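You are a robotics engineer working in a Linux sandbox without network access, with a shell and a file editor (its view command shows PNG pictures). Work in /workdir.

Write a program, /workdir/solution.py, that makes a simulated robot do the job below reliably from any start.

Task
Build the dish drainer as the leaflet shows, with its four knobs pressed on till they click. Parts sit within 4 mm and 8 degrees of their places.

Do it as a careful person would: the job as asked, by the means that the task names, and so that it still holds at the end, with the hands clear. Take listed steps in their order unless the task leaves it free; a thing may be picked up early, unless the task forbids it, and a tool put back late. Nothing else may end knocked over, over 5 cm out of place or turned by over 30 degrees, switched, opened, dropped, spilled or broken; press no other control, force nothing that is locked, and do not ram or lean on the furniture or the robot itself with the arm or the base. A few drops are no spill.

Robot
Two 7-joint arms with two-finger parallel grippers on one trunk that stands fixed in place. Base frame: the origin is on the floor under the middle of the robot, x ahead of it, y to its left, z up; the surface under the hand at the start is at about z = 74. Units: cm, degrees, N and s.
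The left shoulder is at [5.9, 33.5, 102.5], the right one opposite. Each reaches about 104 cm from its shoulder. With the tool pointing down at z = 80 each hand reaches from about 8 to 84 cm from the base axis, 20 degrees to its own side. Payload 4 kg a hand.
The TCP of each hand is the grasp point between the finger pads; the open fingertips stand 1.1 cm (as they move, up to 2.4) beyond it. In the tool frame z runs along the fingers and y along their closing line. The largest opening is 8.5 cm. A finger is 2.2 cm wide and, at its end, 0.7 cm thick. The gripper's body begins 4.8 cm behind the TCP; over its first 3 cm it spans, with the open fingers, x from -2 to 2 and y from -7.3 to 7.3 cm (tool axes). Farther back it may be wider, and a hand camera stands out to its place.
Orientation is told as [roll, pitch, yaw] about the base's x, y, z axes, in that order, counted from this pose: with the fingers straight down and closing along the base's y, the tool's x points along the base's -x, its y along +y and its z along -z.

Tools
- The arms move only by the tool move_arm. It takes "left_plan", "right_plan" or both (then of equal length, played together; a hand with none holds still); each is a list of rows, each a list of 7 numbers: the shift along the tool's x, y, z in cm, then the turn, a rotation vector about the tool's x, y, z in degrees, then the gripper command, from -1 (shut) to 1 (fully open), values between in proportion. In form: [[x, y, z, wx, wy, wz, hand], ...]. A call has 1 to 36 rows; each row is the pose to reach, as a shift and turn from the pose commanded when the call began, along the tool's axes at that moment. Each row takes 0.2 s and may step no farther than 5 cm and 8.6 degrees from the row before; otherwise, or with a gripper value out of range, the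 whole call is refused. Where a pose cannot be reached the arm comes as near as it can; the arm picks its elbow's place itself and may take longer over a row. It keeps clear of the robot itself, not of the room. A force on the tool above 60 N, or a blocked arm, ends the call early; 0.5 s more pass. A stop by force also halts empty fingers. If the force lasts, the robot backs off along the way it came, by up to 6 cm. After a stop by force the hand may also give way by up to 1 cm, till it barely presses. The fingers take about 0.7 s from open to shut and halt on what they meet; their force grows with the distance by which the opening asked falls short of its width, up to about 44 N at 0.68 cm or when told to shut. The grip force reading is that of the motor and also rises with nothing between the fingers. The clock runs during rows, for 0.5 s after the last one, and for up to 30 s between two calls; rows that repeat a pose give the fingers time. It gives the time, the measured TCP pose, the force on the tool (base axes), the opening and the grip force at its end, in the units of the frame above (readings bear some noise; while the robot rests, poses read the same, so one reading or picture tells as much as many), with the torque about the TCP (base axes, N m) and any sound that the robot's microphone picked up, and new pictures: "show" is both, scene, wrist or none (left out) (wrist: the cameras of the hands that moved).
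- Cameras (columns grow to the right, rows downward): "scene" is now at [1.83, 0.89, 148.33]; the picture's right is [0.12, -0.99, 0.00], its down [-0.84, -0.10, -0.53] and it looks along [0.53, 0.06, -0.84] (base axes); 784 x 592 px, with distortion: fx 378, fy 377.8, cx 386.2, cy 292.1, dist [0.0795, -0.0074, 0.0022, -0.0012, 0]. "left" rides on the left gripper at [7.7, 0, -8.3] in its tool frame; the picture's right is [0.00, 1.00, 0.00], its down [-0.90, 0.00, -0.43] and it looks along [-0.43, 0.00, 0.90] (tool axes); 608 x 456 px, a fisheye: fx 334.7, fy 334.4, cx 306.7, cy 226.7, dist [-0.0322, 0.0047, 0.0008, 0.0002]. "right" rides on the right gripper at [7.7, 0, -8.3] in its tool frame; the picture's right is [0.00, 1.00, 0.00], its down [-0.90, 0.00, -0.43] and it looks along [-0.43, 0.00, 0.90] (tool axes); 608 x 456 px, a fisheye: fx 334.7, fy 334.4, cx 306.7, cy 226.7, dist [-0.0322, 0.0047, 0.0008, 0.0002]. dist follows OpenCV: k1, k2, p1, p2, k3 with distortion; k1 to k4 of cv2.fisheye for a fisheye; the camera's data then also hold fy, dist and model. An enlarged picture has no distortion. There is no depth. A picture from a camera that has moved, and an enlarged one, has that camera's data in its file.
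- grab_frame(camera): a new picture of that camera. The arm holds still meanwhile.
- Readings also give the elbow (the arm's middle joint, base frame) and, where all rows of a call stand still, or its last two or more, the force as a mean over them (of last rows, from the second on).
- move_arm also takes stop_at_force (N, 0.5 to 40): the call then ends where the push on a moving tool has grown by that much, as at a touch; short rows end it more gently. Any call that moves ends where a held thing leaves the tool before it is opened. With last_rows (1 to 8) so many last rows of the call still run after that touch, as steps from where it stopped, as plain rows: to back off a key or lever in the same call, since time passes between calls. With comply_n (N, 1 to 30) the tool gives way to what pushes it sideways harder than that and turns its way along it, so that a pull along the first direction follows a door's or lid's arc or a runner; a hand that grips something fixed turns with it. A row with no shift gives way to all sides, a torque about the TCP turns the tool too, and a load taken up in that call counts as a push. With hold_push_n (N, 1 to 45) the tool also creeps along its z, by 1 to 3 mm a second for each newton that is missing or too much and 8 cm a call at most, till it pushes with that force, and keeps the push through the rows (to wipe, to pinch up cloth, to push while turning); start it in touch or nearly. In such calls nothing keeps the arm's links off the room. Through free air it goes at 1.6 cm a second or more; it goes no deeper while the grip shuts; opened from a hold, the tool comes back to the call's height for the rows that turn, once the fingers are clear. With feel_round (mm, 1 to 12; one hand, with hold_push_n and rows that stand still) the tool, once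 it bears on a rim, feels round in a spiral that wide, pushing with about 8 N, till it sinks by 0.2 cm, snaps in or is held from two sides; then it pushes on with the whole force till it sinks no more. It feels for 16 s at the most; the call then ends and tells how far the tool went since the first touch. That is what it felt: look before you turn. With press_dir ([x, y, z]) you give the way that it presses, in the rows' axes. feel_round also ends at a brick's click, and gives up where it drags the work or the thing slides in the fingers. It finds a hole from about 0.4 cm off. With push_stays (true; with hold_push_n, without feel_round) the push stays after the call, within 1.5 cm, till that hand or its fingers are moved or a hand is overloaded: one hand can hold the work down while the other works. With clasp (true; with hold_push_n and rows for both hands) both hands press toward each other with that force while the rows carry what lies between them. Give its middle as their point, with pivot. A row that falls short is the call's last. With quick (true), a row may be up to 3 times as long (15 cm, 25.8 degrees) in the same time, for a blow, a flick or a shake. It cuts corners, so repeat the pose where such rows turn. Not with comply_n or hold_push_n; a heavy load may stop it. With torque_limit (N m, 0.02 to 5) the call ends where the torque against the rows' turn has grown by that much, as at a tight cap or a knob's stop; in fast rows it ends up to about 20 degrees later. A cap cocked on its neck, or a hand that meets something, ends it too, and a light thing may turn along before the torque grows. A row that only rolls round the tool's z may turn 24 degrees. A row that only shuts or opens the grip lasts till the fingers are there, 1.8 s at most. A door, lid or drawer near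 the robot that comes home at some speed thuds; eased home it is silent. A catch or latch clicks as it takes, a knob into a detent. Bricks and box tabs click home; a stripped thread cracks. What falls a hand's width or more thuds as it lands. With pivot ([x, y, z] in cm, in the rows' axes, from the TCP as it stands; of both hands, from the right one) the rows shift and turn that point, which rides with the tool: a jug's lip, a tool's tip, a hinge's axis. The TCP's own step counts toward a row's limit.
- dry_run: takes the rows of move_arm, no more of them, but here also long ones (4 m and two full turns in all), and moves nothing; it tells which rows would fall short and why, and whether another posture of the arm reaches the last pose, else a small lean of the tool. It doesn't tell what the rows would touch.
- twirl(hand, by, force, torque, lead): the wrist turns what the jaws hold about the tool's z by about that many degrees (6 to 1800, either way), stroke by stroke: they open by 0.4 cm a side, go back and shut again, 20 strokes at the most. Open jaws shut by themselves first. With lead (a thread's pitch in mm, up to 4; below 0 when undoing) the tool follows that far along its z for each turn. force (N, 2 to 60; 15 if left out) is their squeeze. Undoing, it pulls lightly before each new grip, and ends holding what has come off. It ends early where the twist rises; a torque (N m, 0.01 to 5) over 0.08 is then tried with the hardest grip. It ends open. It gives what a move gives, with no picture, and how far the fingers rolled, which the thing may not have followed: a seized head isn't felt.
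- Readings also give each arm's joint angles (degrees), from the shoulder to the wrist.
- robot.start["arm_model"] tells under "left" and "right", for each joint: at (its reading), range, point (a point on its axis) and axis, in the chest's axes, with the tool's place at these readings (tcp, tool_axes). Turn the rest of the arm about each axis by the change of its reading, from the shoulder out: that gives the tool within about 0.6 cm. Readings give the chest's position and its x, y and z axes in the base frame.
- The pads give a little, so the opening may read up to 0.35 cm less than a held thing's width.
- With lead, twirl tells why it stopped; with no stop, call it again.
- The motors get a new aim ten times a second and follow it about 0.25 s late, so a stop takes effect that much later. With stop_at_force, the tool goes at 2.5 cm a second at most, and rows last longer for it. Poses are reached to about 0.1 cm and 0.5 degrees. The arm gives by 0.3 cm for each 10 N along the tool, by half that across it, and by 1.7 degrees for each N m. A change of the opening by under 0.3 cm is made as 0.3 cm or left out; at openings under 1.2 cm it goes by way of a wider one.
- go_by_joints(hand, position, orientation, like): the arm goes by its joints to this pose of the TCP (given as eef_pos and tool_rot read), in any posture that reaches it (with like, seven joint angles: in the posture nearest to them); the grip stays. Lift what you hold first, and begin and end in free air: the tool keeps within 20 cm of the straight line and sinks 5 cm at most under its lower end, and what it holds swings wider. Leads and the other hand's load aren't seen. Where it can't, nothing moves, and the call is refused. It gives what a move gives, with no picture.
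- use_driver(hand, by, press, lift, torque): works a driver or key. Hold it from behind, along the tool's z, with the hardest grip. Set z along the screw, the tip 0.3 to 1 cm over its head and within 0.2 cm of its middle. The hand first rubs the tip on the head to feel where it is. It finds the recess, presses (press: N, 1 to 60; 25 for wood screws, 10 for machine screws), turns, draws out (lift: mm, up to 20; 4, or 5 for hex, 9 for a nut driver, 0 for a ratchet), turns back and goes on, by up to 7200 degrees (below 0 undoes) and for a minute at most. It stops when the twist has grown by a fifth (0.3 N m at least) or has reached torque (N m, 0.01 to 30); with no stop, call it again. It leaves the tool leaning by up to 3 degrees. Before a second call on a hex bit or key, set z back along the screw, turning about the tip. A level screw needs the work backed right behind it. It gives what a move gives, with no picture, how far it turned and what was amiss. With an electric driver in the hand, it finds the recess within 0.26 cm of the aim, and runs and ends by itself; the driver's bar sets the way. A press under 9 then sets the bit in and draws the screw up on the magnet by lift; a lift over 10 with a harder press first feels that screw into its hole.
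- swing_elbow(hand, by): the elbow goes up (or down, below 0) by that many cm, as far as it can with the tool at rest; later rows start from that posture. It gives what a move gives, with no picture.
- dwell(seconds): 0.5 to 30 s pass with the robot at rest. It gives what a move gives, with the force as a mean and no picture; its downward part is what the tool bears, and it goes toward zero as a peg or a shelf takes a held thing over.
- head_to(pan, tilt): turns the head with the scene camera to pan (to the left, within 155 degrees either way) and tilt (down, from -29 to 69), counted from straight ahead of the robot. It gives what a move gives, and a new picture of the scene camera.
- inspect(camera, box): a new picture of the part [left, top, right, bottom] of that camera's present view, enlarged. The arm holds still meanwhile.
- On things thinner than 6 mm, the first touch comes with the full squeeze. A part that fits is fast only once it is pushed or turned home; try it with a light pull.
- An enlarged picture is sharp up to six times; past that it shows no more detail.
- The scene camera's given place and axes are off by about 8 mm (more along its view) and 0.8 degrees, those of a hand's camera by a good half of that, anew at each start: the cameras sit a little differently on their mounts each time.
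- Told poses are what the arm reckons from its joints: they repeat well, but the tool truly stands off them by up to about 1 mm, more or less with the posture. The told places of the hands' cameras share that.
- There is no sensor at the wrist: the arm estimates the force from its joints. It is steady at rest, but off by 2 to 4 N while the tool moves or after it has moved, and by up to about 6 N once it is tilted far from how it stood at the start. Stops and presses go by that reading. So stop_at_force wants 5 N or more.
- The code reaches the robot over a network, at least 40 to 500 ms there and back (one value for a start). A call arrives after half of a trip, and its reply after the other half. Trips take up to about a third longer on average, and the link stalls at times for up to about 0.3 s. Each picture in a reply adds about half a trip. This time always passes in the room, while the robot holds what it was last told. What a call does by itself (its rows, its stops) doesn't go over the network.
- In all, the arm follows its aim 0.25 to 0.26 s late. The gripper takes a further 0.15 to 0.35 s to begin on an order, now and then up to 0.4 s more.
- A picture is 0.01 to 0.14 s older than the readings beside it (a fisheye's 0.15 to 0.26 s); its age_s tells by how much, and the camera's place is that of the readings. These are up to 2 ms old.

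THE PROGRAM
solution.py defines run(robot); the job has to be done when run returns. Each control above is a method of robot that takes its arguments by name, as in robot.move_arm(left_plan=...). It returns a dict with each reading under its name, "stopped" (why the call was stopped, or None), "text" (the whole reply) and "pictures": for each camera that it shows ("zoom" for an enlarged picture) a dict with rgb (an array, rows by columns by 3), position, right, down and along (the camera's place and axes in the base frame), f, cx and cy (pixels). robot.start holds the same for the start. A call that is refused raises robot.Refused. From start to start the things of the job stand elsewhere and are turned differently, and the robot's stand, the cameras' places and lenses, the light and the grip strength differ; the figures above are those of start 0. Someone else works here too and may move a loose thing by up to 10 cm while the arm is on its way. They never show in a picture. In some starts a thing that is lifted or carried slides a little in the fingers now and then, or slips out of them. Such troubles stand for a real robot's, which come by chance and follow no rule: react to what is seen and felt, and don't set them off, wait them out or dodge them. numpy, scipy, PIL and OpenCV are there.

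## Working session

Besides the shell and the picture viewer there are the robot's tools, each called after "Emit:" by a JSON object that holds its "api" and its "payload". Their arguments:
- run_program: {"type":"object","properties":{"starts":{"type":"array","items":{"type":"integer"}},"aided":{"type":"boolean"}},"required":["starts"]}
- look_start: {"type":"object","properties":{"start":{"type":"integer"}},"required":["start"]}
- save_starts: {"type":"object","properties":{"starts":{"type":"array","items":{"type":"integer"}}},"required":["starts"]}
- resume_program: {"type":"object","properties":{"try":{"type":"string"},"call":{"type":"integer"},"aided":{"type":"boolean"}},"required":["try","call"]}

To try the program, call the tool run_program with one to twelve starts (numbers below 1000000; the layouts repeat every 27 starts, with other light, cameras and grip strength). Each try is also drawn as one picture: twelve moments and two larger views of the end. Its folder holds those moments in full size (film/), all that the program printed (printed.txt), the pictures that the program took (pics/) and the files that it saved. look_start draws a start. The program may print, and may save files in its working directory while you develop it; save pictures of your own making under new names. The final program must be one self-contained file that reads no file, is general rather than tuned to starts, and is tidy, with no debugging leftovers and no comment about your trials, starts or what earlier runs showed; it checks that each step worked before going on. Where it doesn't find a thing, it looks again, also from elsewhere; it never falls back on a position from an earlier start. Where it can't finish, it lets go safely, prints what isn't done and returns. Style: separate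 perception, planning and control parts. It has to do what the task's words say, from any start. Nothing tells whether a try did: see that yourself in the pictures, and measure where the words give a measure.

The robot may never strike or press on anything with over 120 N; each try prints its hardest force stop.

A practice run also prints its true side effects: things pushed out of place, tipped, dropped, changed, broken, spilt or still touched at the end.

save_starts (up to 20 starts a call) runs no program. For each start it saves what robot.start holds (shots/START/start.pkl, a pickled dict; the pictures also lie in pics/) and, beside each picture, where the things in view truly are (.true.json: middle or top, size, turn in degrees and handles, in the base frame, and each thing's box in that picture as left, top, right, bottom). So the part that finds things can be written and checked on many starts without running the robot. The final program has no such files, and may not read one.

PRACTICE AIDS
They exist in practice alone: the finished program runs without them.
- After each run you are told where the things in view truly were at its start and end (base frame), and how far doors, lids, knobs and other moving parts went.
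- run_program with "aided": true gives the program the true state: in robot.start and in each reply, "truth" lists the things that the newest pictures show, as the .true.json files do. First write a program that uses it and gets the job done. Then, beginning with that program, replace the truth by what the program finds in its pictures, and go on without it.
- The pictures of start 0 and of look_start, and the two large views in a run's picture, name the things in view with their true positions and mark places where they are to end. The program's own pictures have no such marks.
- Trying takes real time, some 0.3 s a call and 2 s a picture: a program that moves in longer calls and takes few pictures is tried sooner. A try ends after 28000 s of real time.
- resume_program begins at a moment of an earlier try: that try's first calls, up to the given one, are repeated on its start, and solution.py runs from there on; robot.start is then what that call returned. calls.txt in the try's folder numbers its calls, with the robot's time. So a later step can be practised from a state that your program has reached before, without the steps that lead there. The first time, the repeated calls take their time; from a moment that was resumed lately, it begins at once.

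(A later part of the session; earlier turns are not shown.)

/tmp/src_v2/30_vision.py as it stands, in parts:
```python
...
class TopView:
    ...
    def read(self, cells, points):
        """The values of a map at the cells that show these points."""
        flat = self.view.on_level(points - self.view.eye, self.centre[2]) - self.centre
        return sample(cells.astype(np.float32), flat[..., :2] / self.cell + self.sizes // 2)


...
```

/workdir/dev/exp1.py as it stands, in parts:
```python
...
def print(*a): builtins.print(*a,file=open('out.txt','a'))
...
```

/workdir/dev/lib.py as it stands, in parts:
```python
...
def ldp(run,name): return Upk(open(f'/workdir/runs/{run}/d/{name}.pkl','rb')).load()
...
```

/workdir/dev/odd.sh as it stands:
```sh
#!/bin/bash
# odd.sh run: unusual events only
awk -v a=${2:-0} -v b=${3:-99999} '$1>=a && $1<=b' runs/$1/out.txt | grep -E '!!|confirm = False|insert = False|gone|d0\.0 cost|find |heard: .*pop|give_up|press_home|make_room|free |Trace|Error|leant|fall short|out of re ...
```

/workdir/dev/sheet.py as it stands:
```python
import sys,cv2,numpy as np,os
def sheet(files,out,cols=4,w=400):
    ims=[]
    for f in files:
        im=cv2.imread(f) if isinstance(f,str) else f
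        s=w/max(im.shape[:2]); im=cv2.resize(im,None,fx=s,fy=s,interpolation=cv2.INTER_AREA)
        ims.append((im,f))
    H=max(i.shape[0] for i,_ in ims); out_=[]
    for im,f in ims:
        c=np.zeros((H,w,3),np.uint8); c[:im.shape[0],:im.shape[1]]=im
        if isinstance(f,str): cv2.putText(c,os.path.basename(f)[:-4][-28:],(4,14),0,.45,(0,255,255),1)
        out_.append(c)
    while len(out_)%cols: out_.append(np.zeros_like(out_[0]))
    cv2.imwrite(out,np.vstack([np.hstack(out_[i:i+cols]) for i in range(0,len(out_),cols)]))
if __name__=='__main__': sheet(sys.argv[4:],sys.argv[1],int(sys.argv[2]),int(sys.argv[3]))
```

```bash
cd /workdir; cat src/50_motion* src/40_finding*
```

```text
# ======================================================================================
# Planning: reach, room for the hand, paths
# ======================================================================================

DOWN = np.diag([-1.0, 1.0, -1.0])  # the tool's axes at roll, pitch and yaw 0
ROW_STEP, ROW_TURN = 4.0, 7.0
WIDE_OPEN = 8.5
MAST = Solids.rod((-2, 0, 70), (-2, 0, 145), 4) + Solids.rod((0, 0, 141), (0, 0, 156), 9)


def tool_pose(position, tilt, heading):
    return frame(position, rotation(tilt) @ rotation(heading * Z) @ DOWN)


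def ramp(values, start, end):
    """0 up to the start, 1 at the end and endless beyond it."""
    share = np.maximum((values - start) / (end - start), 0)
    return np.where(share > 1, np.inf, share ** 2)


def signed_angle(a, b, about):
    return np.degrees(np.arctan2(dot(np.cross(a, b), about), dot(a, b)))


def joint_angles(links, hinges):
    """The twists and bends of a chain, from the directions of its four links and five hinges."""
    twists = [signed_angle(a, b, link) for a, b, link in zip(hinges, hinges[1:], links)]
    bends = [signed_angle(a, b, hinge) for a, b, hinge in zip(links, links[1:], hinges[1:])]
    return np.stack([*itertools.chain(*zip(twists, bends)), twists[-1]], -1)


class Reach:
    """An arm's kinematics: which postures reach a pose, and how the joints follow a path."""
    SWIVELS = np.array([15.0, 35.0, -5.0, 55.0])  # how far outward the elbow may stand
    MARGINS = np.array([12, 8, 12, 5, 15, 4, 12])  # kept from the joints' limits
    THICKNESS = 5.5

    def __init__(self, start, side):
        model, chest = start["arm_model"][side], frame(start["chest position"], np.array(start["chest axes"]).T)
        self.at, self.limits = np.array(model["at"]), np.array(model["range"]).T
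        self.points, self.axes = moved(chest, model["point"]), unit(model["axis"]) @ chest[:3, :3].T
        self.tool = chest @ frame(model["tcp"], Rotation.from_matrix(np.array(model["tool_axes"]).T).as_matrix())
        links = np.diff([*self.points[1::2], self.tool[:3, 3]], axis=0)
        self.upper_arm, self.forearm, self.hand = np.linalg.norm(links, axis=1)
        self.shoulder, self.outward = self.points[1], np.sign(self.points[1, 1])
        self.longest = self.upper_arm + self.forearm - 0.7
        self.signs = np.ones(7)
        self.signs[::2] = np.sign(dot(self.axes[::2], np.array([Z, *links])))
        self.offsets = self.at - self.signs * joint_angles(self.axes[::2] * self.signs[::2, None],
                                                           [Y, *self.axes[1::2], self.tool[:3, 1]])
        self.parking = tool_pose((42, 48 * self.outward, 104), -30 * self.outward * X, -90 * self.outward)
        self.body = MAST

    def wrist(self, poses):
        return poses[..., :3, 3] - self.hand * poses[..., :3, 2]

    def chain(self, joints):
        """The tool's pose, and a point and the direction of each joint's axis."""
        turns = np.tile(np.eye(4), (7, 1, 1))
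        turns[:, :3, :3] = rotation(self.axes * (joints - self.at)[:, None])
        turns[:, :3, 3] = self.points - dot(turns[:, :3, :3], self.points[:, None])
        turns = np.array(list(itertools.accumulate(turns, np.matmul)))
        return (turns[-1] @ self.tool, dot(turns[:, :3, :3], self.points[:, None]) + turns[:, :3, 3],
                dot(turns[:, :3, :3], self.axes[:, None]))

    def follow(self, joints, poses):
        """The joint angles at each pose of a path: the robot moves its joints as little as it can."""
        found = []
        for pose in poses:
            for _ in range(2):
                tool, points, axes = self.chain(joints)
                slopes = np.hstack([np.cross(axes, tool[:3, 3] - points) / 30, axes]).T
                miss = [*np.degrees(pose[:3, 3] - tool[:3, 3]) / 30, *rotation_vector(pose[:3, :3] @ tool[:3, :3].T)]
                joints = joints + slopes.T @ np.linalg.solve(slopes @ slopes.T + 1e-5 * np.eye(6), miss)
            found.append(joints)
        return np.array(found)

    def spare(self, postures, solids):
        """What each posture has to spare: to the limits, to straight joints, in elbow height and in room."""
        corners = np.array([[*points[1::2], tool[:3, 3] - 14 * tool[:3, 2]]
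                            for tool, points, _ in map(self.chain, postures)])
        spine = np.linspace(corners[:, :-1], corners[:, 1:], 8).reshape(-1, 3)
        gaps = (solids + self.body).distance(spine, 10).reshape(8, -1, 3).min((0, 2)) - self.THICKNESS - 1.5
        return np.c_[np.minimum(postures - self.limits[0], self.limits[1] - postures) - self.MARGINS,
                     postures[:, [3, 5]] - 12, corners[:, 1, 2] - self.shoulder[2] - 8, gaps]

    def can_take(self, joints, postures, solids):
        """Whether the arm can go on from these joint angles through these postures."""
        spare = self.spare(np.vstack([joints, postures]), solids)
        return (spare[1:] >= np.minimum(spare[0] - 1, 0)).all() and (spare[-1] >= np.minimum(spare[0], 0)).all()

    def can_follow(self, joints, poses, solids):
        return self.can_take(joints, self.follow(joints, poses), solids)

    def starts_for(self, pose, onward, solids):
        """The postures at a pose from which the arm can go onward through further poses."""
        return (joints for joints in self.postures(pose)
                if (self.spare(np.vstack([joints, *self.follow(joints, onward)]), solids) >= 0).all())

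    def _postures(self, poses):
        """Rough joint angles and their strain for each pose and swivel."""
        line = (self.wrist(poses) - self.shoulder)[:, None]
        length, way = np.linalg.norm(line, axis=-1, keepdims=True), unit(line)
        along = (self.upper_arm ** 2 - self.forearm ** 2 + length ** 2) / (2 * length)
        swivels = np.radians(self.SWIVELS)[:, None]
        aside = np.cos(swivels) * unit(Z - way[..., 2:] * way) + np.sin(swivels) * self.outward * unit(np.cross(Z, way))
        elbow = along * way + aside * np.sqrt(np.maximum(self.upper_arm ** 2 - along ** 2, 1))
        links = [Z, unit(elbow), unit(line - elbow), poses[:, None, :3, 2]]
        hinges = [unit(np.cross(a, b)) for a, b in zip(links, links[1:])]
        hinges[0] = np.where(dot(hinges[0], hinges[1])[..., None] < -0.5, -hinges[0], hinges[0])
        joints = (self.offsets + self.signs * joint_angles(links, [Y, *hinges, poses[:, None, :3, 1]]) + 180) % 360 - 180
        margins = np.minimum(joints - self.limits[0], self.limits[1] - joints) - self.MARGINS
        return joints, (ramp(-margins, -np.array([40, 20, 40, 12, 50, 18, 40]), -2).sum(-1)
                        + ramp(-joints[..., 5], -35, -15) + 2 * ramp(length[..., 0], self.longest - 5, self.longest)
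                        + 0.15 * np.arange(len(self.SWIVELS)) + np.abs(joints[..., 6]) / 1000)

    def strain(self, poses):
        """How near the arm is to its limits at each pose: 0 at ease, endless out of reach."""
        return self._postures(poses)[1].min(1)

    def postures(self, pose):
        """Joint angles that put the tool at a pose, the easiest first."""
        joints, strains = (found[0] for found in self._postures(pose[None]))
        return [self.follow(joints[i], [pose])[0] for i in np.argsort(strains) if np.isfinite(strains[i])]

    def solids(self, joints):
        """The arm without its hand."""
        corners = [self.shoulder - 30 * Z, *self.chain(joints)[1][1::2]]
        return sum((Solids.rod(a, b, self.THICKNESS) for a, b in zip(corners, corners[1:])), Solids())

    def leaned_into_reach(self, pose):
        """The pose, leaned about the TCP as far as is needed to bring the wrist within reach."""
        axis = unit(np.cross(pose[:3, 3] - self.shoulder, Z))
        for _ in range(30):
            length = np.linalg.norm(self.wrist(pose) - self.shoulder)
            if 30 <= length <= self.longest:
                break
            pose = frame(pose[:3, 3], rotation(axis if length > 30 else -axis) @ pose[:3, :3])
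        return pose


def reaches_of(start):
    """Both arms' kinematics, each keeping clear of the other arm as it stands when parked."""
    reaches = {side: Reach(start, side) for side in ("left", "right")}
    for reach, other in itertools.permutations(reaches.values()):
        reach.body += (other.solids(other.postures(other.parking)[0])
                       + sum(hand_solids(WIDE_OPEN), Solids()).at(other.parking))
    return reaches


@functools.lru_cache(None)
def hand_points(opening):
    """Points on the hand in the tool frame, the gap that each should keep, and balls that enclose them."""
    skins = [solids.skin(spacing) for solids, spacing in zip(hand_solids(opening), (0.6, 1.0, 2.0, 1.4))]
    points, gaps = np.vstack(skins), np.repeat((0.04, 0.25, 0.9, 0.7), [len(skin) for skin in skins])
    ball = np.unique(points // (5, 4, 3), axis=0, return_inverse=True)[1].ravel()
    centres = np.array([points[ball == i].mean(0) for i in range(ball.max() + 1)])
    radii = np.zeros(len(centres))
    np.maximum.at(radii, ball, np.linalg.norm(points - centres[ball], axis=1) + gaps)
    return points, gaps, ball, centres, radii


def room(solids, pose, opening, load=None, enough=1.0):
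    """The least spare gap between the solids and the hand with its load, as far as it is below enough."""
    points, gaps, ball, centres, radii = hand_points(round(opening, 1))
    close = (solids.distance(moved(pose, centres), 6.0) - radii < enough)[ball]
    spare = [enough]
    if close.any():
        spare.append((solids.distance(moved(pose, points[close]), enough + 1) - gaps[close]).min())
    if load is not None:
        spare.append(solids.distance(moved(pose, load), enough).min())
    return min(spare)


def has_room(solids, poses, opening, spare=0.0):
    return all(room(solids, pose, opening, enough=spare) >= spare for pose in poses)


def straight(start, end, step=ROW_STEP, turn_step=ROW_TURN):
    """Poses from one, not included, to another."""
    way, twist = end[:3, 3] - start[:3, 3], rotation_vector(end[:3, :3] @ start[:3, :3].T)
    count = int(max(np.linalg.norm(way) / step, np.linalg.norm(twist) / turn_step)) + 1
    return [frame(start[:3, 3] + share * way, rotation(share * twist) @ start[:3, :3])
            for share in np.arange(1, count + 1) / count]


def through(start, *corners, step=ROW_STEP):
    return [pose for a, b in zip((start, *corners), corners) for pose in straight(a, b, step)]


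def attitude(pose):
    """A tool pose's tilt and heading."""
    tilt = swing(-Z, pose[:3, 2])
    ahead = -rotation(-tilt) @ pose[:3, 0]
    return tilt, np.degrees(np.arctan2(ahead[1], ahead[0]))


def within_reach(reach, start, poses):
    """A path with the tool leaned where the arm would fall short; its end stays."""
    path = [start]
    for pose in [reach.leaned_into_reach(pose) for pose in poses[:-1]] + [poses[-1]]:
        if max(difference(path[-1], pose)) > 0.02:
            path += straight(path[-1], pose)
    return path[1:] or [poses[-1]]


def crossing(reach, start, end, height, bow, long_way):
    """Poses that go up to a height, across in a bow toward the robot, and down to the end."""
    (tilt, heading), (last_tilt, last_heading) = attitude(start), attitude(end)
    roll = (last_heading - heading + 180) % 360 - 180
    roll -= 360 * np.sign(roll) * long_way
    first, last = (np.array([*pose[:2, 3], max(height, pose[2, 3])]) for pose in (start, end))
    turning = np.hypot(roll, np.linalg.norm(last_tilt - tilt))
    count = int(max((np.linalg.norm(last - first) + 2 * abs(bow)) / ROW_STEP, turning / ROW_TURN) * 1.05) + 1
    across = [tool_pose(first + share * (last - first) - bow * np.sin(np.pi * share) * X,
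                        tilt + share * (last_tilt - tilt), heading + share * roll)
              for share in np.arange(1, count + 1) / count]
    return within_reach(reach, start, straight(start, frame(first, start[:3, :3])) + across + straight(across[-1], end))


def find_path(reach, joints, start, end, solids, opening, load=None, onward=()):
    """The lowest crossing that keeps clear of the solids and lets the arm go onward, or None."""
    around = solids + reach.body
    least = min(room(around, pose, opening, load) for pose in (start, end)) - 0.1
    failures = collections.Counter()

    def is_clear(pose):
        aside = min(np.linalg.norm(pose[:2, 3] - p[:2, 3]) for p in (start, end))
        return room(around, pose, opening, load) >= min(1.0, least + 0.2 * aside)

    for backs, bow, rise, long_way in itertools.product(((0, 0), (0, 8), (8, 0), (8, 8)), (0, 10, -10),
                                                        (0, 2, 4, 7, 10, 14, 19, 26, 34), (False, True)):
        if failures[long_way, bow] < 2:
            first, last = (pose @ shift(0, 0, -back) for pose, back in zip((start, end), backs))
            height = min(start[2, 3], end[2, 3]) + rise
            path = straight(start, first) + crossing(reach, first, last, height, bow, long_way) + straight(last, end)
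            if not reach.can_follow(joints, [*path, *onward], Solids()):
                failures[long_way, bow] += 1
            elif (all(is_clear(pose) for a, b in zip([start] + path, path) for pose in straight(a, b, 1.5, 3.0))
                  and reach.can_follow(joints, path, solids)):
                return path
    return None


def find_swing(reach, joints, start, end, solids, opening, onward=()):
    """A way to a new posture: poses up into free air, postures there, and poses down to the end; or None."""
    around = solids + reach.body

    def climb(posture, pose, back, height):
        clear = pose @ shift(0, 0, -back)
        path = within_reach(reach, pose, through(pose, clear, raised(clear, max(height - clear[2, 3], 0))))
        postures = reach.follow(posture, path)
        least = room(around, pose, opening, enough=0.5) - 0.1
        if reach.can_take(posture, postures, solids) and has_room(around, path, opening, least):
            return path, postures[-1]
        return None

    goals = list(reach.starts_for(end, onward, solids))
    home = reach.postures(reach.parking)[:1]
    for via, height, goal in itertools.product(([], home), (98, 106, 114), goals):
        up, down = (climb(posture, pose, 0, height) or climb(posture, pose, 10, height)
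                    for posture, pose in ((joints, start), (goal, end)))
        if up and down:
            corners = [up[1], *via, down[1]]
            stages = [stage for a, b in zip(corners, corners[1:])
                      for stage in np.linspace(a, b, int(np.abs(b - a).max() / 60) + 2)[1:]]
            sweep = np.vstack([np.linspace(a, b, 9)[1:] for a, b in zip([up[1]] + stages, stages)])
            if (reach.can_take(up[1], sweep, solids)
                    and has_room(around, [reach.chain(posture)[0] for posture in sweep], opening, 2.0)):
                return up[0], stages, down[0][::-1] + [end]
    return None
# ======================================================================================
# Perception: finding the things
# ======================================================================================

def turned_about(pose, yaws):
    return [frame(pose[:3, 3], rotation(yaw * Z) @ pose[:3, :3]) for yaw in yaws]


def find_standing(shape, view, middle, reach, yaws):
    """Sightings of a large thing that stands on the table, the best first."""
    sightings = [refine(shape, pose, [view], Solids(), (0.5, 0.5, 0), (0, 0, 2))
                 for rough in search(shape, turned_about(frame(middle), yaws), view, reach, 3, cell=0.4)
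                 for pose in search(shape, turned_about(rough, range(-4, 5)), view, 4, 1)]
    return sorted(sightings, key=lambda sighting: -sighting.support)


def find_leaflet(view, middle, reach):
    best = find_standing(LEAFLET, view, middle, reach, range(-45, 46, 3))[0]
    return Body(LEAFLET, best.pose) if best.support > 0.25 else None


def find_tray(shape, view, middle, reach):
    """A tray, turned the way in which the parts on it show best; or None."""
    def showing(tray):
        parts = [support(rest.shape, rest.pose, [view], tray.solids) for rest in rests_on(tray)]
        return support(shape, tray.pose, [view], Solids()) + np.mean(parts)

    trays = [Body(shape, pose) for sighting in find_standing(shape, view, middle, reach, range(0, 180, 3))
             for pose in turned_about(sighting.pose, (0, 180)) if sighting.support > 0.4]
    return max(trays, key=showing, default=None)


def sight_board(view, board, solids, reach=5, yaws=range(-4, 5)):
    """Where the board seems to be in a picture whose camera may be off its told pose, or None."""
    sightings = []
    for height in (0, -1.2, 1.2, -2.4, 2.4, -3.6, 3.6):
        rough = search(BOARD, turned_about(raised(board, height), yaws), view, reach, 1)[0]
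        sightings.append(refine(BOARD, rough, [view], solids, (0.3, 0.3, 0.6), (0.7, 0.7, 1.5)))
        if sightings[-1].support > 0.8:
            break
    best = max(sightings, key=lambda sighting: sighting.support)
    return best.pose if best.support > 0.5 else None


def calibrate(views, board, solids, board_shifts, board_turn, camera_shifts):
    """The correction of a camera's mount and the board's pose from pictures of the board, or None."""
    sightings = {view: sight_board(view, board, solids) for view in views}
    good = [view for view in views if sightings[view] is not None]
    if len(good) < 0.6 * len(views):
        return None
    guess, error = Guess(BOARD, board, board_shifts, (0, 0, board_turn)), Unknown(np.eye(4), camera_shifts, 0.8)
    align(good, [sightings[view] for view in good], guess, error)
    fit([guess], views, solids, (0.15, 0.08, 0.05), [[error, Unknown(np.eye(4), 0.03, 0.04)] for _ in views])
    return (error.motion, guess.pose) if support(BOARD, guess.pose, views, solids) > 0.6 else None


def shades_of_board(view, board):
    """What white looks like to a camera."""
    points = moved(board, [(x, y, PLATE_TOP) for x in range(-12, 13) for y in (-7, 0, 7)])
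    return np.median(sample(view.smooth, view.project(points[None, view.contains(points)]))[0], axis=0)


def bare_spots(top, scene):
    """Points of the table near the board and the trays, each with the radius of bare table round it."""
    plain = (np.abs(top.shades) < (0.9, 0.07, 0.12)).all(-1) & top.uncovered(scene.solids(*scene.decks), 0.3)
    vicinity = np.ones((round(22 / top.cell), round(30 / top.cell)), np.uint8)
    plain &= cv2.dilate(scene.deck_under(top.points)[0].astype(np.uint8), vicinity) > 0
    radii = cv2.distanceTransform(np.pad(plain, 1).astype(np.uint8), cv2.DIST_L2, 5)[1:-1, 1:-1] * top.cell
    sparse = np.s_[::round(2 / top.cell), ::round(2 / top.cell)]
    return np.dstack([top.points, radii])[sparse][radii[sparse] > 1.5]


def unexplained(shape, top, scene, earlier=None):
    """The cells of a map that may show a part that is not yet known: green ones, or edges that are new."""
    if shape in GREEN_SHAPES:
        others = [part for part in scene.parts if part.shape not in GREEN_SHAPES]
        return (top.shades[..., 1] > 0.1) & top.uncovered(scene.solids(*scene.decks, *others), 0.25)
    marked = np.abs(edge_fields(top.shades, 0.8)[..., ANY[0]]) > 0.5
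    if earlier is not None:
        change = cv2.GaussianBlur(top.shades - earlier.shades, (0, 0), 0.7)
        marked &= np.linalg.norm(change - cv2.GaussianBlur(change, (0, 0), 2.5 / top.cell), axis=-1) > 0.07
    return marked & top.uncovered(scene.solids(*scene.decks), 0.25)


def likely_spots(shape, top, marked, near, count):
    """Where most cells are marked within a part's size, the nearer to a point the better."""
    size = min(shape.radius, 6.0)
    density = cv2.GaussianBlur(marked.astype(np.float32), (0, 0), 0.5 * size / top.cell)
    density[density < (0.3 if shape is CUP else 0.06)] = 0
    if near is not None:
        density /= 1 + np.linalg.norm(top.points[..., :2] - near[:2], axis=-1) / 10
    spots = []
    while len(spots) < count and density.any():
        spot = top.points[np.unravel_index(np.argmax(density), density.shape)]
        density[np.linalg.norm(top.points - spot, axis=-1) < 1.4 * size] = 0
        spots.append(spot)
    return spots


def tipped(degrees):
    return [rotation(a * Y) @ Z for a in degrees]


# Which way is up, in a part's own frame, when it rests on something flat and when it leans.
RESTING = {HOOP: [Y, Z], CUP: [Z, X, -Z], POST: [Z, X], RAIL: [Z, Y], KNOB: [Z, X]}
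LEANING = {
    HOOP: [rotation(a * Y) @ rotation(b * X) @ Y for b in (18, 36, 54, 72, 90)
           for a in np.linspace(0, 360, int(20 * np.sin(np.radians(b))), endpoint=False)],
    CUP: tipped(range(18, 180, 18)),
    POST: tipped(range(15, 181, 15)),
    RAIL: [rotation(roll * X) @ up for up in tipped((0, 7, 15, 25)) for roll in (-45, 0, 45)],
    KNOB: tipped((30, 60)),
}


def laid_down(shape, up, yaw, point, floor):
    """The pose of a part with its middle over a point and its lowest point on a floor."""
    axes = rotation(yaw * Z) @ rotation(swing(up, Z))
    middle = (*point[:2], floor + (shape.middle @ up - (shape.skin @ up).min()))
    return frame(middle - axes @ shape.middle, axes)


def locate(shape, ups, views, spot, reach, floor, solids, known=None):
    """Sightings of a part near a spot with one of these directions up, the best first."""
    step = np.degrees((0.7 if len(ups) <= 3 else 1.3) / max(shape.radius, 2.5))
    poses = [laid_down(shape, up, yaw, spot, floor) for up in ups
             for yaw in ([0] if shape in ROUND and abs(up[2]) > 0.99 else np.arange(0, 360, step))]
    sight = rotation(swing(Z, views[0].eye - spot))
    fitted = [refine(shape, pose, views, solids, (0.35, 0.35, 1.0), min(step, 10), sight).pose
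              for pose in search(shape, poses, views[0], reach, 6, min(0.25, shape.radius / 10), known)]
    return best_first(best_first(Sighting.of(shape, way, views, solids) for way in either_way(shape, pose))[0]
                      for pose in fitted)


def best_first(sightings):
    return sorted(sightings, key=lambda sighting: -sighting.evidence)


def ways_to_lie(shape, spot, reach, scene):
    """Directions up and floors for a part near a spot, the likeliest first: it may also lie on other parts."""
    floor = scene.floor(spot)
    points = np.vstack([(*spot[:2], floor + 1.2)] + [part.skin for part in scene.parts])
    near = np.linalg.norm((points - spot)[:, :2], axis=1) < min(shape.radius, 8) + reach
    perches = np.arange(floor + 2.0, points[near, 2].max() + 1.1, 2.2)
    return ([(RESTING[shape], floor), (LEANING[shape], floor)] + [(RESTING[shape], perch) for perch in perches]
            + [(LEANING[shape], perch) for perch in perches if shape not in GREEN_SHAPES])


def fallen(shape, pose, solids):
    """The pose lowered till the part meets something."""
    return next((lower for lower in (raised(pose, -drop) for drop in np.arange(0, 60, 0.3))
                 if solids.distance(moved(lower, shape.skin)).min() < 0.1), pose)


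def either_way(shape, pose):
    """A pose, and for a round part the one with its ends exchanged."""
    over = frame(shape.middle) @ turn(Y, 180) @ frame(-shape.middle)
    return [pose, pose @ over] if shape in ROUND else [pose]


def come_to_rest(shape, pose, scene):
    """The pose set flat on the surface under the part if it is nearly so, else None."""
    up, middle = pose[2, :3], moved(pose, shape.middle)
    if shape in ROUND:
        ups = [Z, -Z, unit(up * (1, 1, 0))]
    else:
        ups = [sign * way for way in RESTING[shape] for sign in (1, -1)]
    flat = min(ups, key=lambda way: angle(way, up))
    axes = rotation(swing(pose[:3, :3] @ flat, Z)) @ pose[:3, :3]
    rested = laid_down(shape, flat, 0, middle, scene.floor(middle))
    height = moved(rested, shape.middle)[2]
    if np.radians(angle(flat, up)) * shape.radius > 0.2 or not -0.3 < height - middle[2] < 0.7:
        return None
    return frame((*middle[:2], height) - axes @ shape.middle, axes)
```

```bash
cd /workdir; cat dev/lib.py; cat > dev/moves.py <<'P'
# moves.py RUN [name]: changes of the truth over time
import sys,glob,re
exec(open('/workdir/dev/lib.py').read())
run=sys.argv[1]; name=sys.argv[2] if len(sys.argv)>2 else 'hoop'
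ns=sorted(int(re.findall(r'v(\d+)\.pkl',f)[0]) for f in glob.glob(f'/workdir/runs/{run}/d/v*.pkl'))
seen=set()
for n in ns:
    for t in ldp(run,f'v{n}')['truth']:
        if name in t['name'] and 2<t['tilt'] :
            k=(tuple(np.round(np.array(t['centre'])/.6)),round(t['tilt']/4))
            if k not in seen: seen.add(k); print(n,t['name'],t['centre'],t['tilt'])
P
for s in 115 130; do echo == $s; python dev/moves.py 020_start$s | head -8; done
```

```text
import glob,sys,json,pickle,time
_src=''.join(open(f).read()+'\n\n' for f in sorted(glob.glob('/workdir/src/*.py')))
open('/tmp/_sol.py','w').write(_src)
exec(compile(_src,'/tmp/_sol.py','exec'))
sys.path.insert(0,'/workdir/dev')
from sheet import sheet
np.set_printoptions(precision=3,suppress=True,linewidth=180)
def told(p):
    u,_,vt=np.linalg.svd(np.array([p['right'],p['down'],p['along']],float).T); return frame(p['position'],u@vt)
def loadpic(f):
    d=json.load(open(f[:-4]+'.json')); d['rgb']=cv2.imread(f)[...,::-1].copy(); return d
def rgb_of(v):
    l,g,w=v.shades.transpose(2,0,1); r=l-g/3+2*w/3
    return np.clip(np.exp(np.dstack([r-2*w,r+g,r]))-12,0,255).astype(np.uint8)
def overlay(v,items,solids=None,scale=1,gain=1.3):
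    im=cv2.resize(np.clip(rgb_of(v)*gain,0,255).astype(np.uint8),None,fx=scale,fy=scale,interpolation=cv2.INTER_CUBIC)
    for k,(s,p) in enumerate(items):
        o=v.visible(s,p,sum((a.solids.at(b) for j,(a,b) in enumerate(items) if j!=k),solids or Solids()))
        for u,c in zip(v.project(o.points),o.cues):
            x,y=np.round((u+.5)*scale-.5).astype(int); im[y,x:x+1+(scale>1)]=[(0,0,255),(255,0,255),(255,255,0),(0,255,255)][c[0]]
    return im
def yaw_of(p): return np.degrees(np.arctan2(p[1,0],p[0,0]))
def show(p): return f'{p[:3,3].round(2)} yaw {yaw_of(p):.1f} tilt {angle(p[:3,2],Z):.1f}'
def loadrun(run):
    out=[]
    for tag,c,pic,pose,rs,truth,arms in pickle.load(open(run+'/data.pkl','rb')):
        S=Solids(rs['poses'],rs['halves'],rs['rounds']); out.append(dict(tag=tag,cam=c,pic=pic,pose=pose,S=S,truth=truth,arms=arms))
    return out
def mkview(d,corr=None): 
    v=View(d['pic'],d['pose']@(corr[d['cam']] if corr else np.eye(4)),d['S']); return v
RUNS=sorted(glob.glob('/workdir/runs/01[012]_*'))
CAL=pickle.load(open('/workdir/dev/cal.pkl','rb'))
KIND={'plate hoop':HOOP,'cutlery cup':CUP,'corner post':POST,'side rail':RAIL,'post knob':KNOB}
HALF={'hoop':4.05,'cup':4.25,'post':5,'rail':.5,'knob':.9}
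def tpose(t):
    s=KIND[t['name']]; yaw=t['yaw']+(90 if s is HOOP else 0)
    return s,frame(np.array(t['centre'])-HALF[s.name]*Z,rotation(yaw*Z))
def bgr(d): return d['pic']['rgb'][...,::-1].copy()
SHAPES={s.name:s for s in (TABLE,BOARD,HOOP_TRAY,POST_TRAY,LEAFLET,HOOP,CUP,POST,RAIL,KNOB)}
class Upk(pickle.Unpickler):
    def persistent_load(s,p): return SHAPES[p[1]] if p[0]=='shape' else None if p[0]=='tap' else globals()[p[1]]
def ldp(run,name): return Upk(open(f'/workdir/runs/{run}/d/{name}.pkl','rb')).load()
def ldv(run,n):
    d=ldp(run,f'v{n}'); d['pic']['rgb']=cv2.imread(f'/workdir/runs/{run}/d/v{n}.jpg')[...,::-1].copy()
    v=View(d['pic'],d['pose'],d['S'],d['white']); v.n,v.cam,v.truth,v.parts,v.rgb=n,d['cam'],d['truth'],d['parts'],d['pic']['rgb']; return v
def ov(v,items=(),solids=None):
    im=v.rgb[...,::-1].copy()
    for k,(s,p) in enumerate(items):
        o=v.visible(s,p,sum((a.solids.at(b) for j,(a,b) in enumerate(items) if j!=k),solids or Solids()))
        for u,c in zip(v.project(o.points),o.cues): cv2.circle(im,tuple(np.round(u).astype(int).tolist()),1,[(0,0,255),(255,0,255),(255,255,0),(0,255,255)][c[0]],-1)
    cv2.putText(im,f'{v.n} {v.cam}',(5,25),0,.8,(0,255,255),2); return im
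def out(ims,cols=3,w=400):
    import os
    if os.path.exists('/workdir/dev/o.png'): os.remove('/workdir/dev/o.png')
    sheet(ims,'/workdir/dev/o.png',cols,w)
== 115
222 plate hoop [51.3, 15.4, 79.7] 8
222 plate hoop [51.0, 11.3, 79.7] 8
857 plate hoop [50.3, 13.8, 81.1] 3
== 130
106 plate hoop [42.4, 8.5, 76.6] 100
139 plate hoop [51.3, 0.9, 82.3] 18
146 plate hoop [51.3, 0.6, 79.6] 16
326 plate hoop [51.3, -2.8, 79.7] 8
```

```bash
cd /workdir; cat src/30_vision*
```

```text
# ======================================================================================
# Perception: fitting models to pictures
# ======================================================================================

EDGE_STEP = 0.07  # a step of the log intensity that counts as a clear edge


def sample(image, pixels, interpolation=cv2.INTER_LINEAR):
    pixels = pixels.astype(np.float32)
    return cv2.remap(image, pixels[..., 0], pixels[..., 1], interpolation, borderMode=cv2.BORDER_REPLICATE)


def edge_fields(shades, blur):
    """Edge directions as complex numbers below 1: one field for each shade, and one for any edge."""
    smooth = cv2.GaussianBlur(shades, (0, 0), blur)
    scale = np.hypot(blur, 1.0) * np.sqrt(2 * np.pi) / 8
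    steps = cv2.Sobel(smooth, -1, 1, 0, scale=scale) + 1j * cv2.Sobel(smooth, -1, 0, 1, scale=scale)
    power = np.abs(steps) ** 2
    unsigned = (steps ** 2).sum(-1) / (power.sum(-1) + EDGE_STEP ** 2)
    return np.dstack([steps / np.sqrt(power + EDGE_STEP ** 2), unsigned]).astype(np.complex64)


def edge_weights(normals, cues):
    """What the edge fields are multiplied with to score edges of these outward normals."""
    normals = normals[..., 0] - 1j * normals[..., 1]
    return np.where(cues[:, 0] == ANY[0], normals ** 2, -cues[:, 1] * normals)


class View:
    """An undistorted picture, the pose of its camera, and the solids of the robot in front of it."""

    def __init__(self, picture, pose, robot_solids=Solids(), white=0.0):
        self.pose, self.robot_solids = pose, robot_solids
        self.doubt = 0.1  # how far the camera may be from this pose
        self.focal = picture["f"]
        self.centre = np.array([picture["cx"], picture["cy"]], float)
        self.size = np.array(picture["rgb"].shape[1::-1])
        red, green, blue = np.log(picture["rgb"].astype(np.float32) + 12).transpose(2, 0, 1)
        self.shades = np.dstack([(red + green + blue) / 3, green - red, (red - blue) / 2]) - np.float32(white)
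        self.smooth = cv2.GaussianBlur(self.shades, (0, 0), 0.9)

    @property
    def eye(self):
        return self.pose[:3, 3]

    def local(self, points):
        return (points - self.eye) @ self.pose[:3, :3]

    def project(self, points):
        local = self.local(points)
        return local[..., :2] / np.maximum(local[..., 2:], 0.1) * self.focal + self.centre

    def rays(self, pixels):
        flat = (np.asarray(pixels, float) - self.centre) / self.focal
        return np.concatenate([flat, np.ones_like(flat[..., :1])], -1) @ self.pose[:3, :3].T

    def on_level(self, rays, height):
        return self.eye + rays * ((height - self.eye[2]) / np.minimum(rays[..., 2], -1e-3))[..., None]

    def scale(self, points):
        """Pixels per cm at these points."""
        return self.focal / np.maximum(self.local(points)[..., 2], 0.1)

    def contains(self, points, border=4):
        pixels = self.project(points)
        return ((pixels > border) & (pixels < self.size - 1 - border)).all(-1)

    def visible(self, shape, pose, others):
        """The part of a thing's outline that this picture shows."""
        outline = shape.outline(pose, self.eye)
        outline = outline.only(self.contains(outline.points))
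        if len(outline.points):
            outline = outline.only(~(others + shape.solids.at(pose)).hide(self.eye, outline.points))
        if len(outline.points):
            outline = outline.only(~self.robot_solids.hide(self.eye, outline.points, slack=-0.02))
        return outline

    def normals(self, outline):
        """The outward normals of an outline in the picture."""
        pixels = self.project(outline.points)
        along = unit(self.project(outline.points + 0.01 * outline.along) - pixels)
        normals = along[:, ::-1] * (1, -1)
        outward = self.project(outline.points + 0.01 * outline.outward) - pixels
        return normals * np.where(dot(normals, outward) < 0, -1, 1)[:, None]

    def edges_near(self, outline, reach):
        """For each point of an outline, the nearby edge: its pixel, normal and clearness (0 to 1)."""
        pixels, normals = self.project(outline.points), self.normals(outline)
        window = np.maximum(reach * self.scale(outline.points), 1.5)[:, None]
        offsets = np.arange(-np.ceil(window.max()) - 2, np.ceil(window.max()) + 2.1, 0.5)
        across = pixels[:, None] + offsets[:, None] * normals[:, None]
        along = (normals[:, ::-1] * (1, -1))[:, None]
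        profile = np.mean([sample(self.smooth, across + k * along) for k in (-2, 0, 2)], 0)
        steps = 1.7 * (profile[:, :-4] - profile[:, 4:])
        steps = np.dstack([steps, np.linalg.norm(steps, axis=-1)])
        rows, offsets = np.arange(len(pixels)), offsets[3:-3]
        steps = steps[rows, :, outline.cues[:, 0]] * outline.cues[:, 1:]
        before, here, after = steps[:, :-2], steps[:, 1:-1], steps[:, 2:]
        clearness = np.where((here >= before) & (here > after) & (here > 0) & (np.abs(offsets) <= window),
                             here ** 2 / (here ** 2 + EDGE_STEP ** 2), 0)
        best = np.argmax(clearness * np.abs(here) ** 0.5 * np.exp(-(offsets / window) ** 2), 1)
        before, here, after = before[rows, best], here[rows, best], after[rows, best]
        offset = offsets[best] + 0.25 * np.clip((before - after) / np.minimum(before - 2 * here + after, -1e-9), -1, 1)
        return pixels + offset[:, None] * normals, normals, clearness[rows, best]


class Unknown:
    """A small rigid motion about a frame, with the standard deviations expected of it."""

    def __init__(self, about, shifts, turns):
        self.about = about
        self.spread = np.concatenate([np.broadcast_to(shifts, 3), np.broadcast_to(turns, 3)]).astype(float)
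        self.value = np.zeros(6)  # in standard deviations

    @property
    def motion(self):
        step = self.value * self.spread
        return self.about @ frame(step[:3], rotation(step[3:])) @ inverse(self.about)

    def slopes(self, points, directions):
        """How far points move along these directions for one standard deviation of each freedom."""
        now = self.motion @ self.about
        turning = np.cross(points - now[:3, 3], directions)
        return np.hstack([directions @ self.about[:3, :3], np.radians(turning @ now[:3, :3])]) * self.spread


class Guess(Unknown):
    """A thing whose pose is roughly known."""

    def __init__(self, shape, pose, shifts, turns, about=None):
        super().__init__(frame(pose[:3, 3]) if about is None else about, shifts, turns)
        self.shape, self.start = shape, pose

    @property
    def pose(self):
        return self.motion @ self.start


def others_than(guess, guesses, solids):
    return sum((g.shape.solids.at(g.pose) for g in guesses if g is not guess), solids)


def fit(guesses, views, solids, reaches=(0.2, 0.1, 0.05), camera_errors=None):
    """Moves the guesses till their outlines lie on the pictures' edges.

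    camera_errors lists for each view the unknown motions of its camera, which are found too.
    """
    camera_errors = camera_errors or [[] for _ in views]
    unknowns = list(dict.fromkeys([*guesses, *itertools.chain(*camera_errors)]))
    column = {unknown: slice(6 * i, 6 * i + 6) for i, unknown in enumerate(unknowns)}
    told = [view.pose for view in views]

    def place_cameras():
        for view, pose, errors in zip(views, told, camera_errors):
            view.pose = np.linalg.multi_dot([pose, np.eye(4), *(error.motion for error in errors)])

    place_cameras()
    for reach in reaches:
        matches = []
        for (view, errors), guess in itertools.product(zip(views, camera_errors), guesses):
            outline = view.visible(guess.shape, guess.pose, others_than(guess, guesses, solids))
            if len(outline.points):
                own = moved(inverse(guess.pose), outline.points)
                matches.append((view, errors, guess, own, *view.edges_near(outline, reach)))
        for _ in range(4):
            values = np.concatenate([unknown.value for unknown in unknowns])
            information, pull = np.eye(len(values)), -values
            for view, errors, guess, own, pixels, normals, clearness in matches:
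                points = moved(guess.pose, own)
                local = view.local(points)
                planes = np.c_[normals, -dot(normals, pixels - view.centre) / view.focal]
                misses = dot(planes, local)
                slopes = np.zeros((len(own), len(values)))
                slopes[:, column[guess]] = guess.slopes(points, planes @ view.pose[:3, :3].T)
                for error in errors:
                    slopes[:, column[error]] = -error.slopes(local, planes)
                noise = np.hypot(0.02, 0.5 / view.scale(points))
                weights = clearness / (2 * noise) ** 2 / (1 + (misses / np.maximum(noise, reach / 3)) ** 2)
                information += slopes.T @ (slopes * weights[:, None])
                pull -= slopes.T @ (weights * misses)
            step = np.linalg.solve(information, pull)
            for unknown in unknowns:
                unknown.value = unknown.value + step[column[unknown]]
            place_cameras()


def scan(guess, views, solids, blurs=(0.2, 0.1, 0.05), count=1500):
    """Tries many poses within a guess's spread, and moves it to the one that shows best."""
    random = np.random.default_rng(0)
    spread = np.ones(6)
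    for blur in blurs:
        steps = random.standard_normal((count, 6)) * spread * random.uniform(0.3, 1.3, (count, 1))
        steps[0] = 0
        scores, total = np.zeros(count), 0
        for view in views:
            outline = view.visible(guess.shape, guess.pose, solids)
            outline = outline.only(slice(None, None, 1 + len(outline.points) // 200))
            if len(outline.points) == 0:
                continue
            motions = np.stack([guess.slopes(outline.points, np.tile(axis, (len(outline.points), 1)))
                                for axis in (X, Y, Z)], -1)
            shrink = min(1.0, 1.5 / (blur * view.scale(outline.points).mean()))
            small = cv2.resize(view.shades, None, fx=shrink, fy=shrink, interpolation=cv2.INTER_AREA)
            fields = np.pad(edge_fields(small, max(0.7, shrink * blur * view.scale(outline.points).mean())),
                            ((1, 1), (1, 1), (0, 0)))
            pixels = view.project(outline.points + np.tensordot(steps, motions, (1, 1)))
            cells = np.clip(np.round((pixels + 0.5) * shrink + 0.5), 0, np.array(fields.shape[1::-1]) - 1).astype(int)
            found = fields[cells[..., 1], cells[..., 0], outline.cues[:, 0]]
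            scores += (found * edge_weights(view.normals(outline), outline.cues)).real.sum(1)
            total += len(outline.points)
        scores = scores / max(total, 1) - 0.006 * ((guess.value + steps) ** 2).sum(1)
        order = np.argsort(-scores)
        guess.value = guess.value + steps[order[0]]
        spread = np.clip(np.sqrt(((steps[order[:20]] - steps[order[0]]) ** 2).mean(0)), spread / 4, spread)


def edge_scores(shape, pose, views, solids):
    """For each visible point of a thing's outline, how clearly its edge shows there (-1 to 1)."""
    scores = []
    for view in views:
        outline = view.visible(shape, pose, solids)
        if len(outline.points):
            blur = float(np.clip(0.05 * view.scale(outline.points).mean(), 0.8, 2.5))
            pixels = np.round(view.project(outline.points)).astype(int)
            low = np.maximum(pixels.min(0) - 8, 0)
            crop = view.shades[low[1]:pixels[:, 1].max() + 9, low[0]:pixels[:, 0].max() + 9]
            found = edge_fields(crop, blur)[pixels[:, 1] - low[1], pixels[:, 0] - low[0], outline.cues[:, 0]]
            scores.extend((found * edge_weights(view.normals(outline), outline.cues)).real)
    return np.array(scores)


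def support(shape, pose, views, solids):
    """How well the pictures bear out a thing at this pose: about 0 if not at all, up to 1."""
    scores = edge_scores(shape, pose, views, solids)
    return scores.sum() / max(len(scores), 20)


def wrong_ends(shape, pose, views, solids):
    """For each sight of a thing's end, how far it looks open where it should be closed, or the reverse (0 to 1)."""
    found = []
    for view, (rings, face, is_open) in itertools.product(views, shape.ends):
        rings = moved(pose, rings)
        points = rings.reshape(-1, 3)
        distance = np.linalg.norm(view.eye - points.mean(0))
        if (angle(pose[:3, :3] @ face, view.eye - points.mean(0)) < 65 and view.contains(points).all()
                and view.scale(points).mean() > 6 and solids.hide(view.eye, points).mean() < 0.2
                and not view.robot_solids.hide(view.eye, points, 0.2 - distance / 45).any()):
            shades = sample(view.smooth, view.project(rings))[..., 0]
            darkness = np.percentile(np.median(shades[-1]) - shades[:-1], 70)
            found.append(np.clip((0.3 - darkness if is_open else darkness - 0.3) / 0.2, 0, 1))
    return found


@dataclass
class Sighting:
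    """A pose that was fitted to pictures."""
    pose: np.ndarray
    support: float
    evidence: float  # against other poses: each edge that shows adds to it, each missing one takes away
    seen: float      # how much of the outline was in view, as a share of what one free view shows
    end_seen: bool   # whether the pictures tell which end is which

    @classmethod
    def of(cls, shape, pose, views, solids):
        scores, ends = edge_scores(shape, pose, views, solids), wrong_ends(shape, pose, views, solids)
        return cls(pose, scores.sum() / max(len(scores), 20) / (1 + np.mean(ends or 0)),
                   (scores - 0.35).sum() - 40 * sum(ends),
                   len(scores) / len(shape.outline(pose, views[0].eye).points), bool(ends) or not shape.ends)


def measure(guesses, views, solids):
    """Fits things of which the first is the least well known, and gives a sighting of each."""
    views = [copy.copy(view) for view in views]
    scan(guesses[0], views, others_than(guesses[0], guesses, solids))
    fit(guesses, views, solids, camera_errors=[[Unknown(np.eye(4), view.doubt, 0.04)] for view in views])
    return [Sighting.of(guess.shape, guess.pose, views, others_than(guess, guesses, solids)) for guess in guesses]


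def refine(shape, pose, views, solids, shifts, turns, axes=None):
    """The sighting near this pose that fits the pictures best."""
    return measure([Guess(shape, pose, shifts, turns, frame(moved(pose, shape.middle), axes))], views, solids)[0]


class TopView:
    """A picture redrawn as a map of one level."""

    def __init__(self, view, centre, reach, cell):
        self.view, self.centre, self.cell = view, np.array(centre, float), cell
        self.sizes = np.array([fft.next_fast_len(int(2 * r / cell)) for r in np.broadcast_to(reach, 2)])
        x, y = np.meshgrid(*[(np.arange(n) - n // 2) * cell for n in self.sizes])
        self.points = self.centre + np.dstack([x, y, 0 * x])
        self.inside = view.contains(self.points)
        blur = max(0.3, 0.4 * cell * np.median(view.scale(self.points)))
        self.shades = sample(cv2.GaussianBlur(view.shades, (0, 0), blur), view.project(self.points))

    def uncovered(self, solids, margin):
        """The cells that show neither these solids nor the robot."""
        free = self.inside.copy()
        for row, column in itertools.product(*[range(0, n, 40) for n in free.shape]):
            tile = np.s_[row:row + 40, column:column + 40]
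            if free[tile].any():
                points = self.points[tile].reshape(-1, 3)
                covered = (solids.hide(self.view.eye, points, -margin)
                           | self.view.robot_solids.hide(self.view.eye, points, -1.0))
                free[tile] &= ~covered.reshape(free[tile].shape)
        return free


def search(shape, poses, view, reach, count, cell=0.25, known=None):
    """Slides each of these poses of a thing over the table, and gives the best few that differ.

    The edges of the known solids do not count.
    """
    middles = np.array([moved(pose, shape.middle) for pose in poses])
    top = TopView(view, middles.mean(0), np.add(reach, 1.3 * shape.radius + 1), cell)
    fields = edge_fields(top.shades, 0.8) * (top.uncovered(known, 0.15) if known else top.inside)[..., None]
    spectra = fft.fft2(fields.astype(np.complex64), axes=(0, 1))
    allowed = (np.abs(top.points - top.centre)[..., :2] <= reach).all(-1)
    found = []
    for pose in poses:
        outline = shape.outline(pose, view.eye)
        outline = outline.only(~shape.solids.at(pose).hide(view.eye, outline.points))
        flat, ahead, out = (view.on_level(outline.points + 0.01 * step - view.eye, top.centre[2])[:, :2]
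                            for step in (0, outline.along, outline.outward))
        normals = unit(ahead - flat)[:, ::-1] * (1, -1)
        weights = edge_weights(normals * np.where(dot(normals, out - flat) < 0, -1, 1)[:, None], outline.cues)
        cells = np.round((top.centre[:2] - flat) / cell).astype(int) % top.sizes
        spectrum = 0
        for shade in np.unique(outline.cues[:, 0]):
            kernel, chosen = np.zeros(allowed.shape, np.complex64), outline.cues[:, 0] == shade
            np.add.at(kernel, (cells[chosen, 1], cells[chosen, 0]), weights[chosen])
            spectrum = spectrum + fft.fft2(kernel) * spectra[..., shade]
        scores = np.where(allowed, fft.ifft2(spectrum).real - 0.15 * len(weights), -np.inf)
        peak = np.unravel_index(np.argmax(scores), scores.shape)
        found.append((scores[peak], frame(top.points[peak] - top.centre) @ pose))
    best = []
    for _, pose in sorted(found, key=lambda item: -item[0]):
        if len(best) < count and all(shape.gap(pose, other) > 0.2 * shape.radius for other in best):
            best.append(pose)
    return best


def align(views, sightings, guess, error):
    """Moves a guess and a camera's error till the thing lies in each view where it was sighted."""
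    points = guess.shape.solids.poses[:, :3, 3]

    def misses(values):
        guess.value, error.value = values[:6], values[6:]
        found = [values]
        for view, sighting in zip(views, sightings):
            seen = moved(view.pose @ inverse(view.pose @ error.motion) @ guess.pose, points)
            found.append(((view.project(seen) - view.project(moved(sighting, points)))
                          / view.scale(seen)[:, None] / 0.1).ravel())
        return np.concatenate(found)

    misses(optimize.least_squares(misses, np.zeros(12), loss="soft_l1").x)
```

```bash
cd /workdir; for s in 130 114; do echo "== $s"; dev/odd.sh 020_start$s | tail -32; done; python dev/moves.py 020_start130 knob
```

```text
== 130
 113 260 find hoop [47.37 12.31 81.47]
 162 385 !! DROP at [49.05 10.07 89.04] 0.62
 174 406 find hoop [49.07 10.06 79.62]
 319 1547 !! DROP at [55.14 -3.75 94.83] 0.63
 371 1667 carry Leg(cup [67.63 -3.62 76.73] tilt 90.0 [err [ 0.03 0.08 -0.07] t90] left grip 9 tilt 15/0 -> [55.79 18.55 77.91] d0.0 cost 13.0)
 378 1679 carry !! Mishap the fingers met something on their way
 389 1714 carry Leg(cup [67.82 -3.74 76.75] tilt 90.0 [err [ 0.12 -0.04 0.05] t90] right grip 10 tilt 15/0 -> [33.5 14.25 76.71] d0.0 cost 13.2)
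 403 1743 take !! Slipped the part slipped out of the fingers
 425 1825 free cup [68.66 -3.44 76.73] tilt 90.0 [err [0.06 0.16 0.03] t90]
 425 1835 carry Leg(cup [68.66 -3.44 76.73] tilt 90.0 [err [0.06 0.16 0.03] t90] right grip M0.8 tilt 20/20 -> [ 73.5 -31.75 76.71] d0.0 cost 6.7)
 432 1851 carry !! Mishap the fingers met something on their way
 434 1854 free cup [68.64 -3.46 76.67] tilt 90.3 [err [-0.36 -0.26 -0.13] t90]
 434 1859 carry Leg(cup [68.64 -3.46 76.67] tilt 90.3 [err [-0.36 -0.26 -0.13] t90] left grip M0.8 tilt 30/0 -> [55.79 18.55 77.91] d0.0 cost 7.0)
 443 1892 free cup [69. -3.01 76.73] tilt 90.0 [err [ 0. 0.19 -0.07] t90]
 443 1903 carry Leg(cup [69. -3.01 76.73] tilt 90.0 [err [ 0. 0.19 -0.07] t90] left grip M0.8 tilt 30/0 -> [55.79 18.55 77.91] d0.0 cost 7.0)
 593 2244 !! DROP at [ 60.57 -19.73 86.81] 0.38
 608 2273 find post [ 60.58 -19.72 80.07]
 620 2312 free post [ 57.42 -18. 76.25] tilt 85.7 [err [ 0.02 0. -0.15] t86]
 620 2318 carry Leg(post [ 57.42 -18. 76.25] tilt 85.7 [err [ 0.02 0. -0.15] t86] right grip M2.9 tilt 4/0 -> [ 48.89 -33.47 75.94] d0.0 cost 7.5)
 750 2591 !! DROP at [ 44.85 -16.47 90.29] 0.63
 765 2623 find rail [ 44.84 -16.49 84.5 ]
 821 2762 examine = gone
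 827 2771 find knob [ 30.15 -32.11 74.57]
 890 2881 find !! Stuck a knob is nowhere to be seen
== 114
 105 222 !! DROP at [61.28 10.77 89.23] 0.75
 116 244 find hoop [61.24 10.77 80.92]
 370 883 !! DROP at [55.08 -7.53 86.76] 0.65
 385 918 find post [55.09 -7.52 80.67]
 406 1151 carry Leg(post [ 53.18 -11.42 76.06] tilt 93.8 [err [-0.02 0.08 -0.14] t93] left grip 19 tilt 30/30 -> [ 52.54 -13.33 75.96] d0.0 cost 15.5)
 585 1589 !! DROP at [45.6 6.44 85.86] 0.10
 598 1617 find knob [45.98 6.84 74.72]
 676 1794 press_home knob [70.12 22.56 85.27] [err [ 0.02 -0.04 -0.03] t0] placed
 687 1823 press_home knob [70.86 -5.03 85.27] [err [ 0.76 -27.63 -0.03] t0] placed
 687 1823 press_home !! Stuck no hand reaches a knob from above
```

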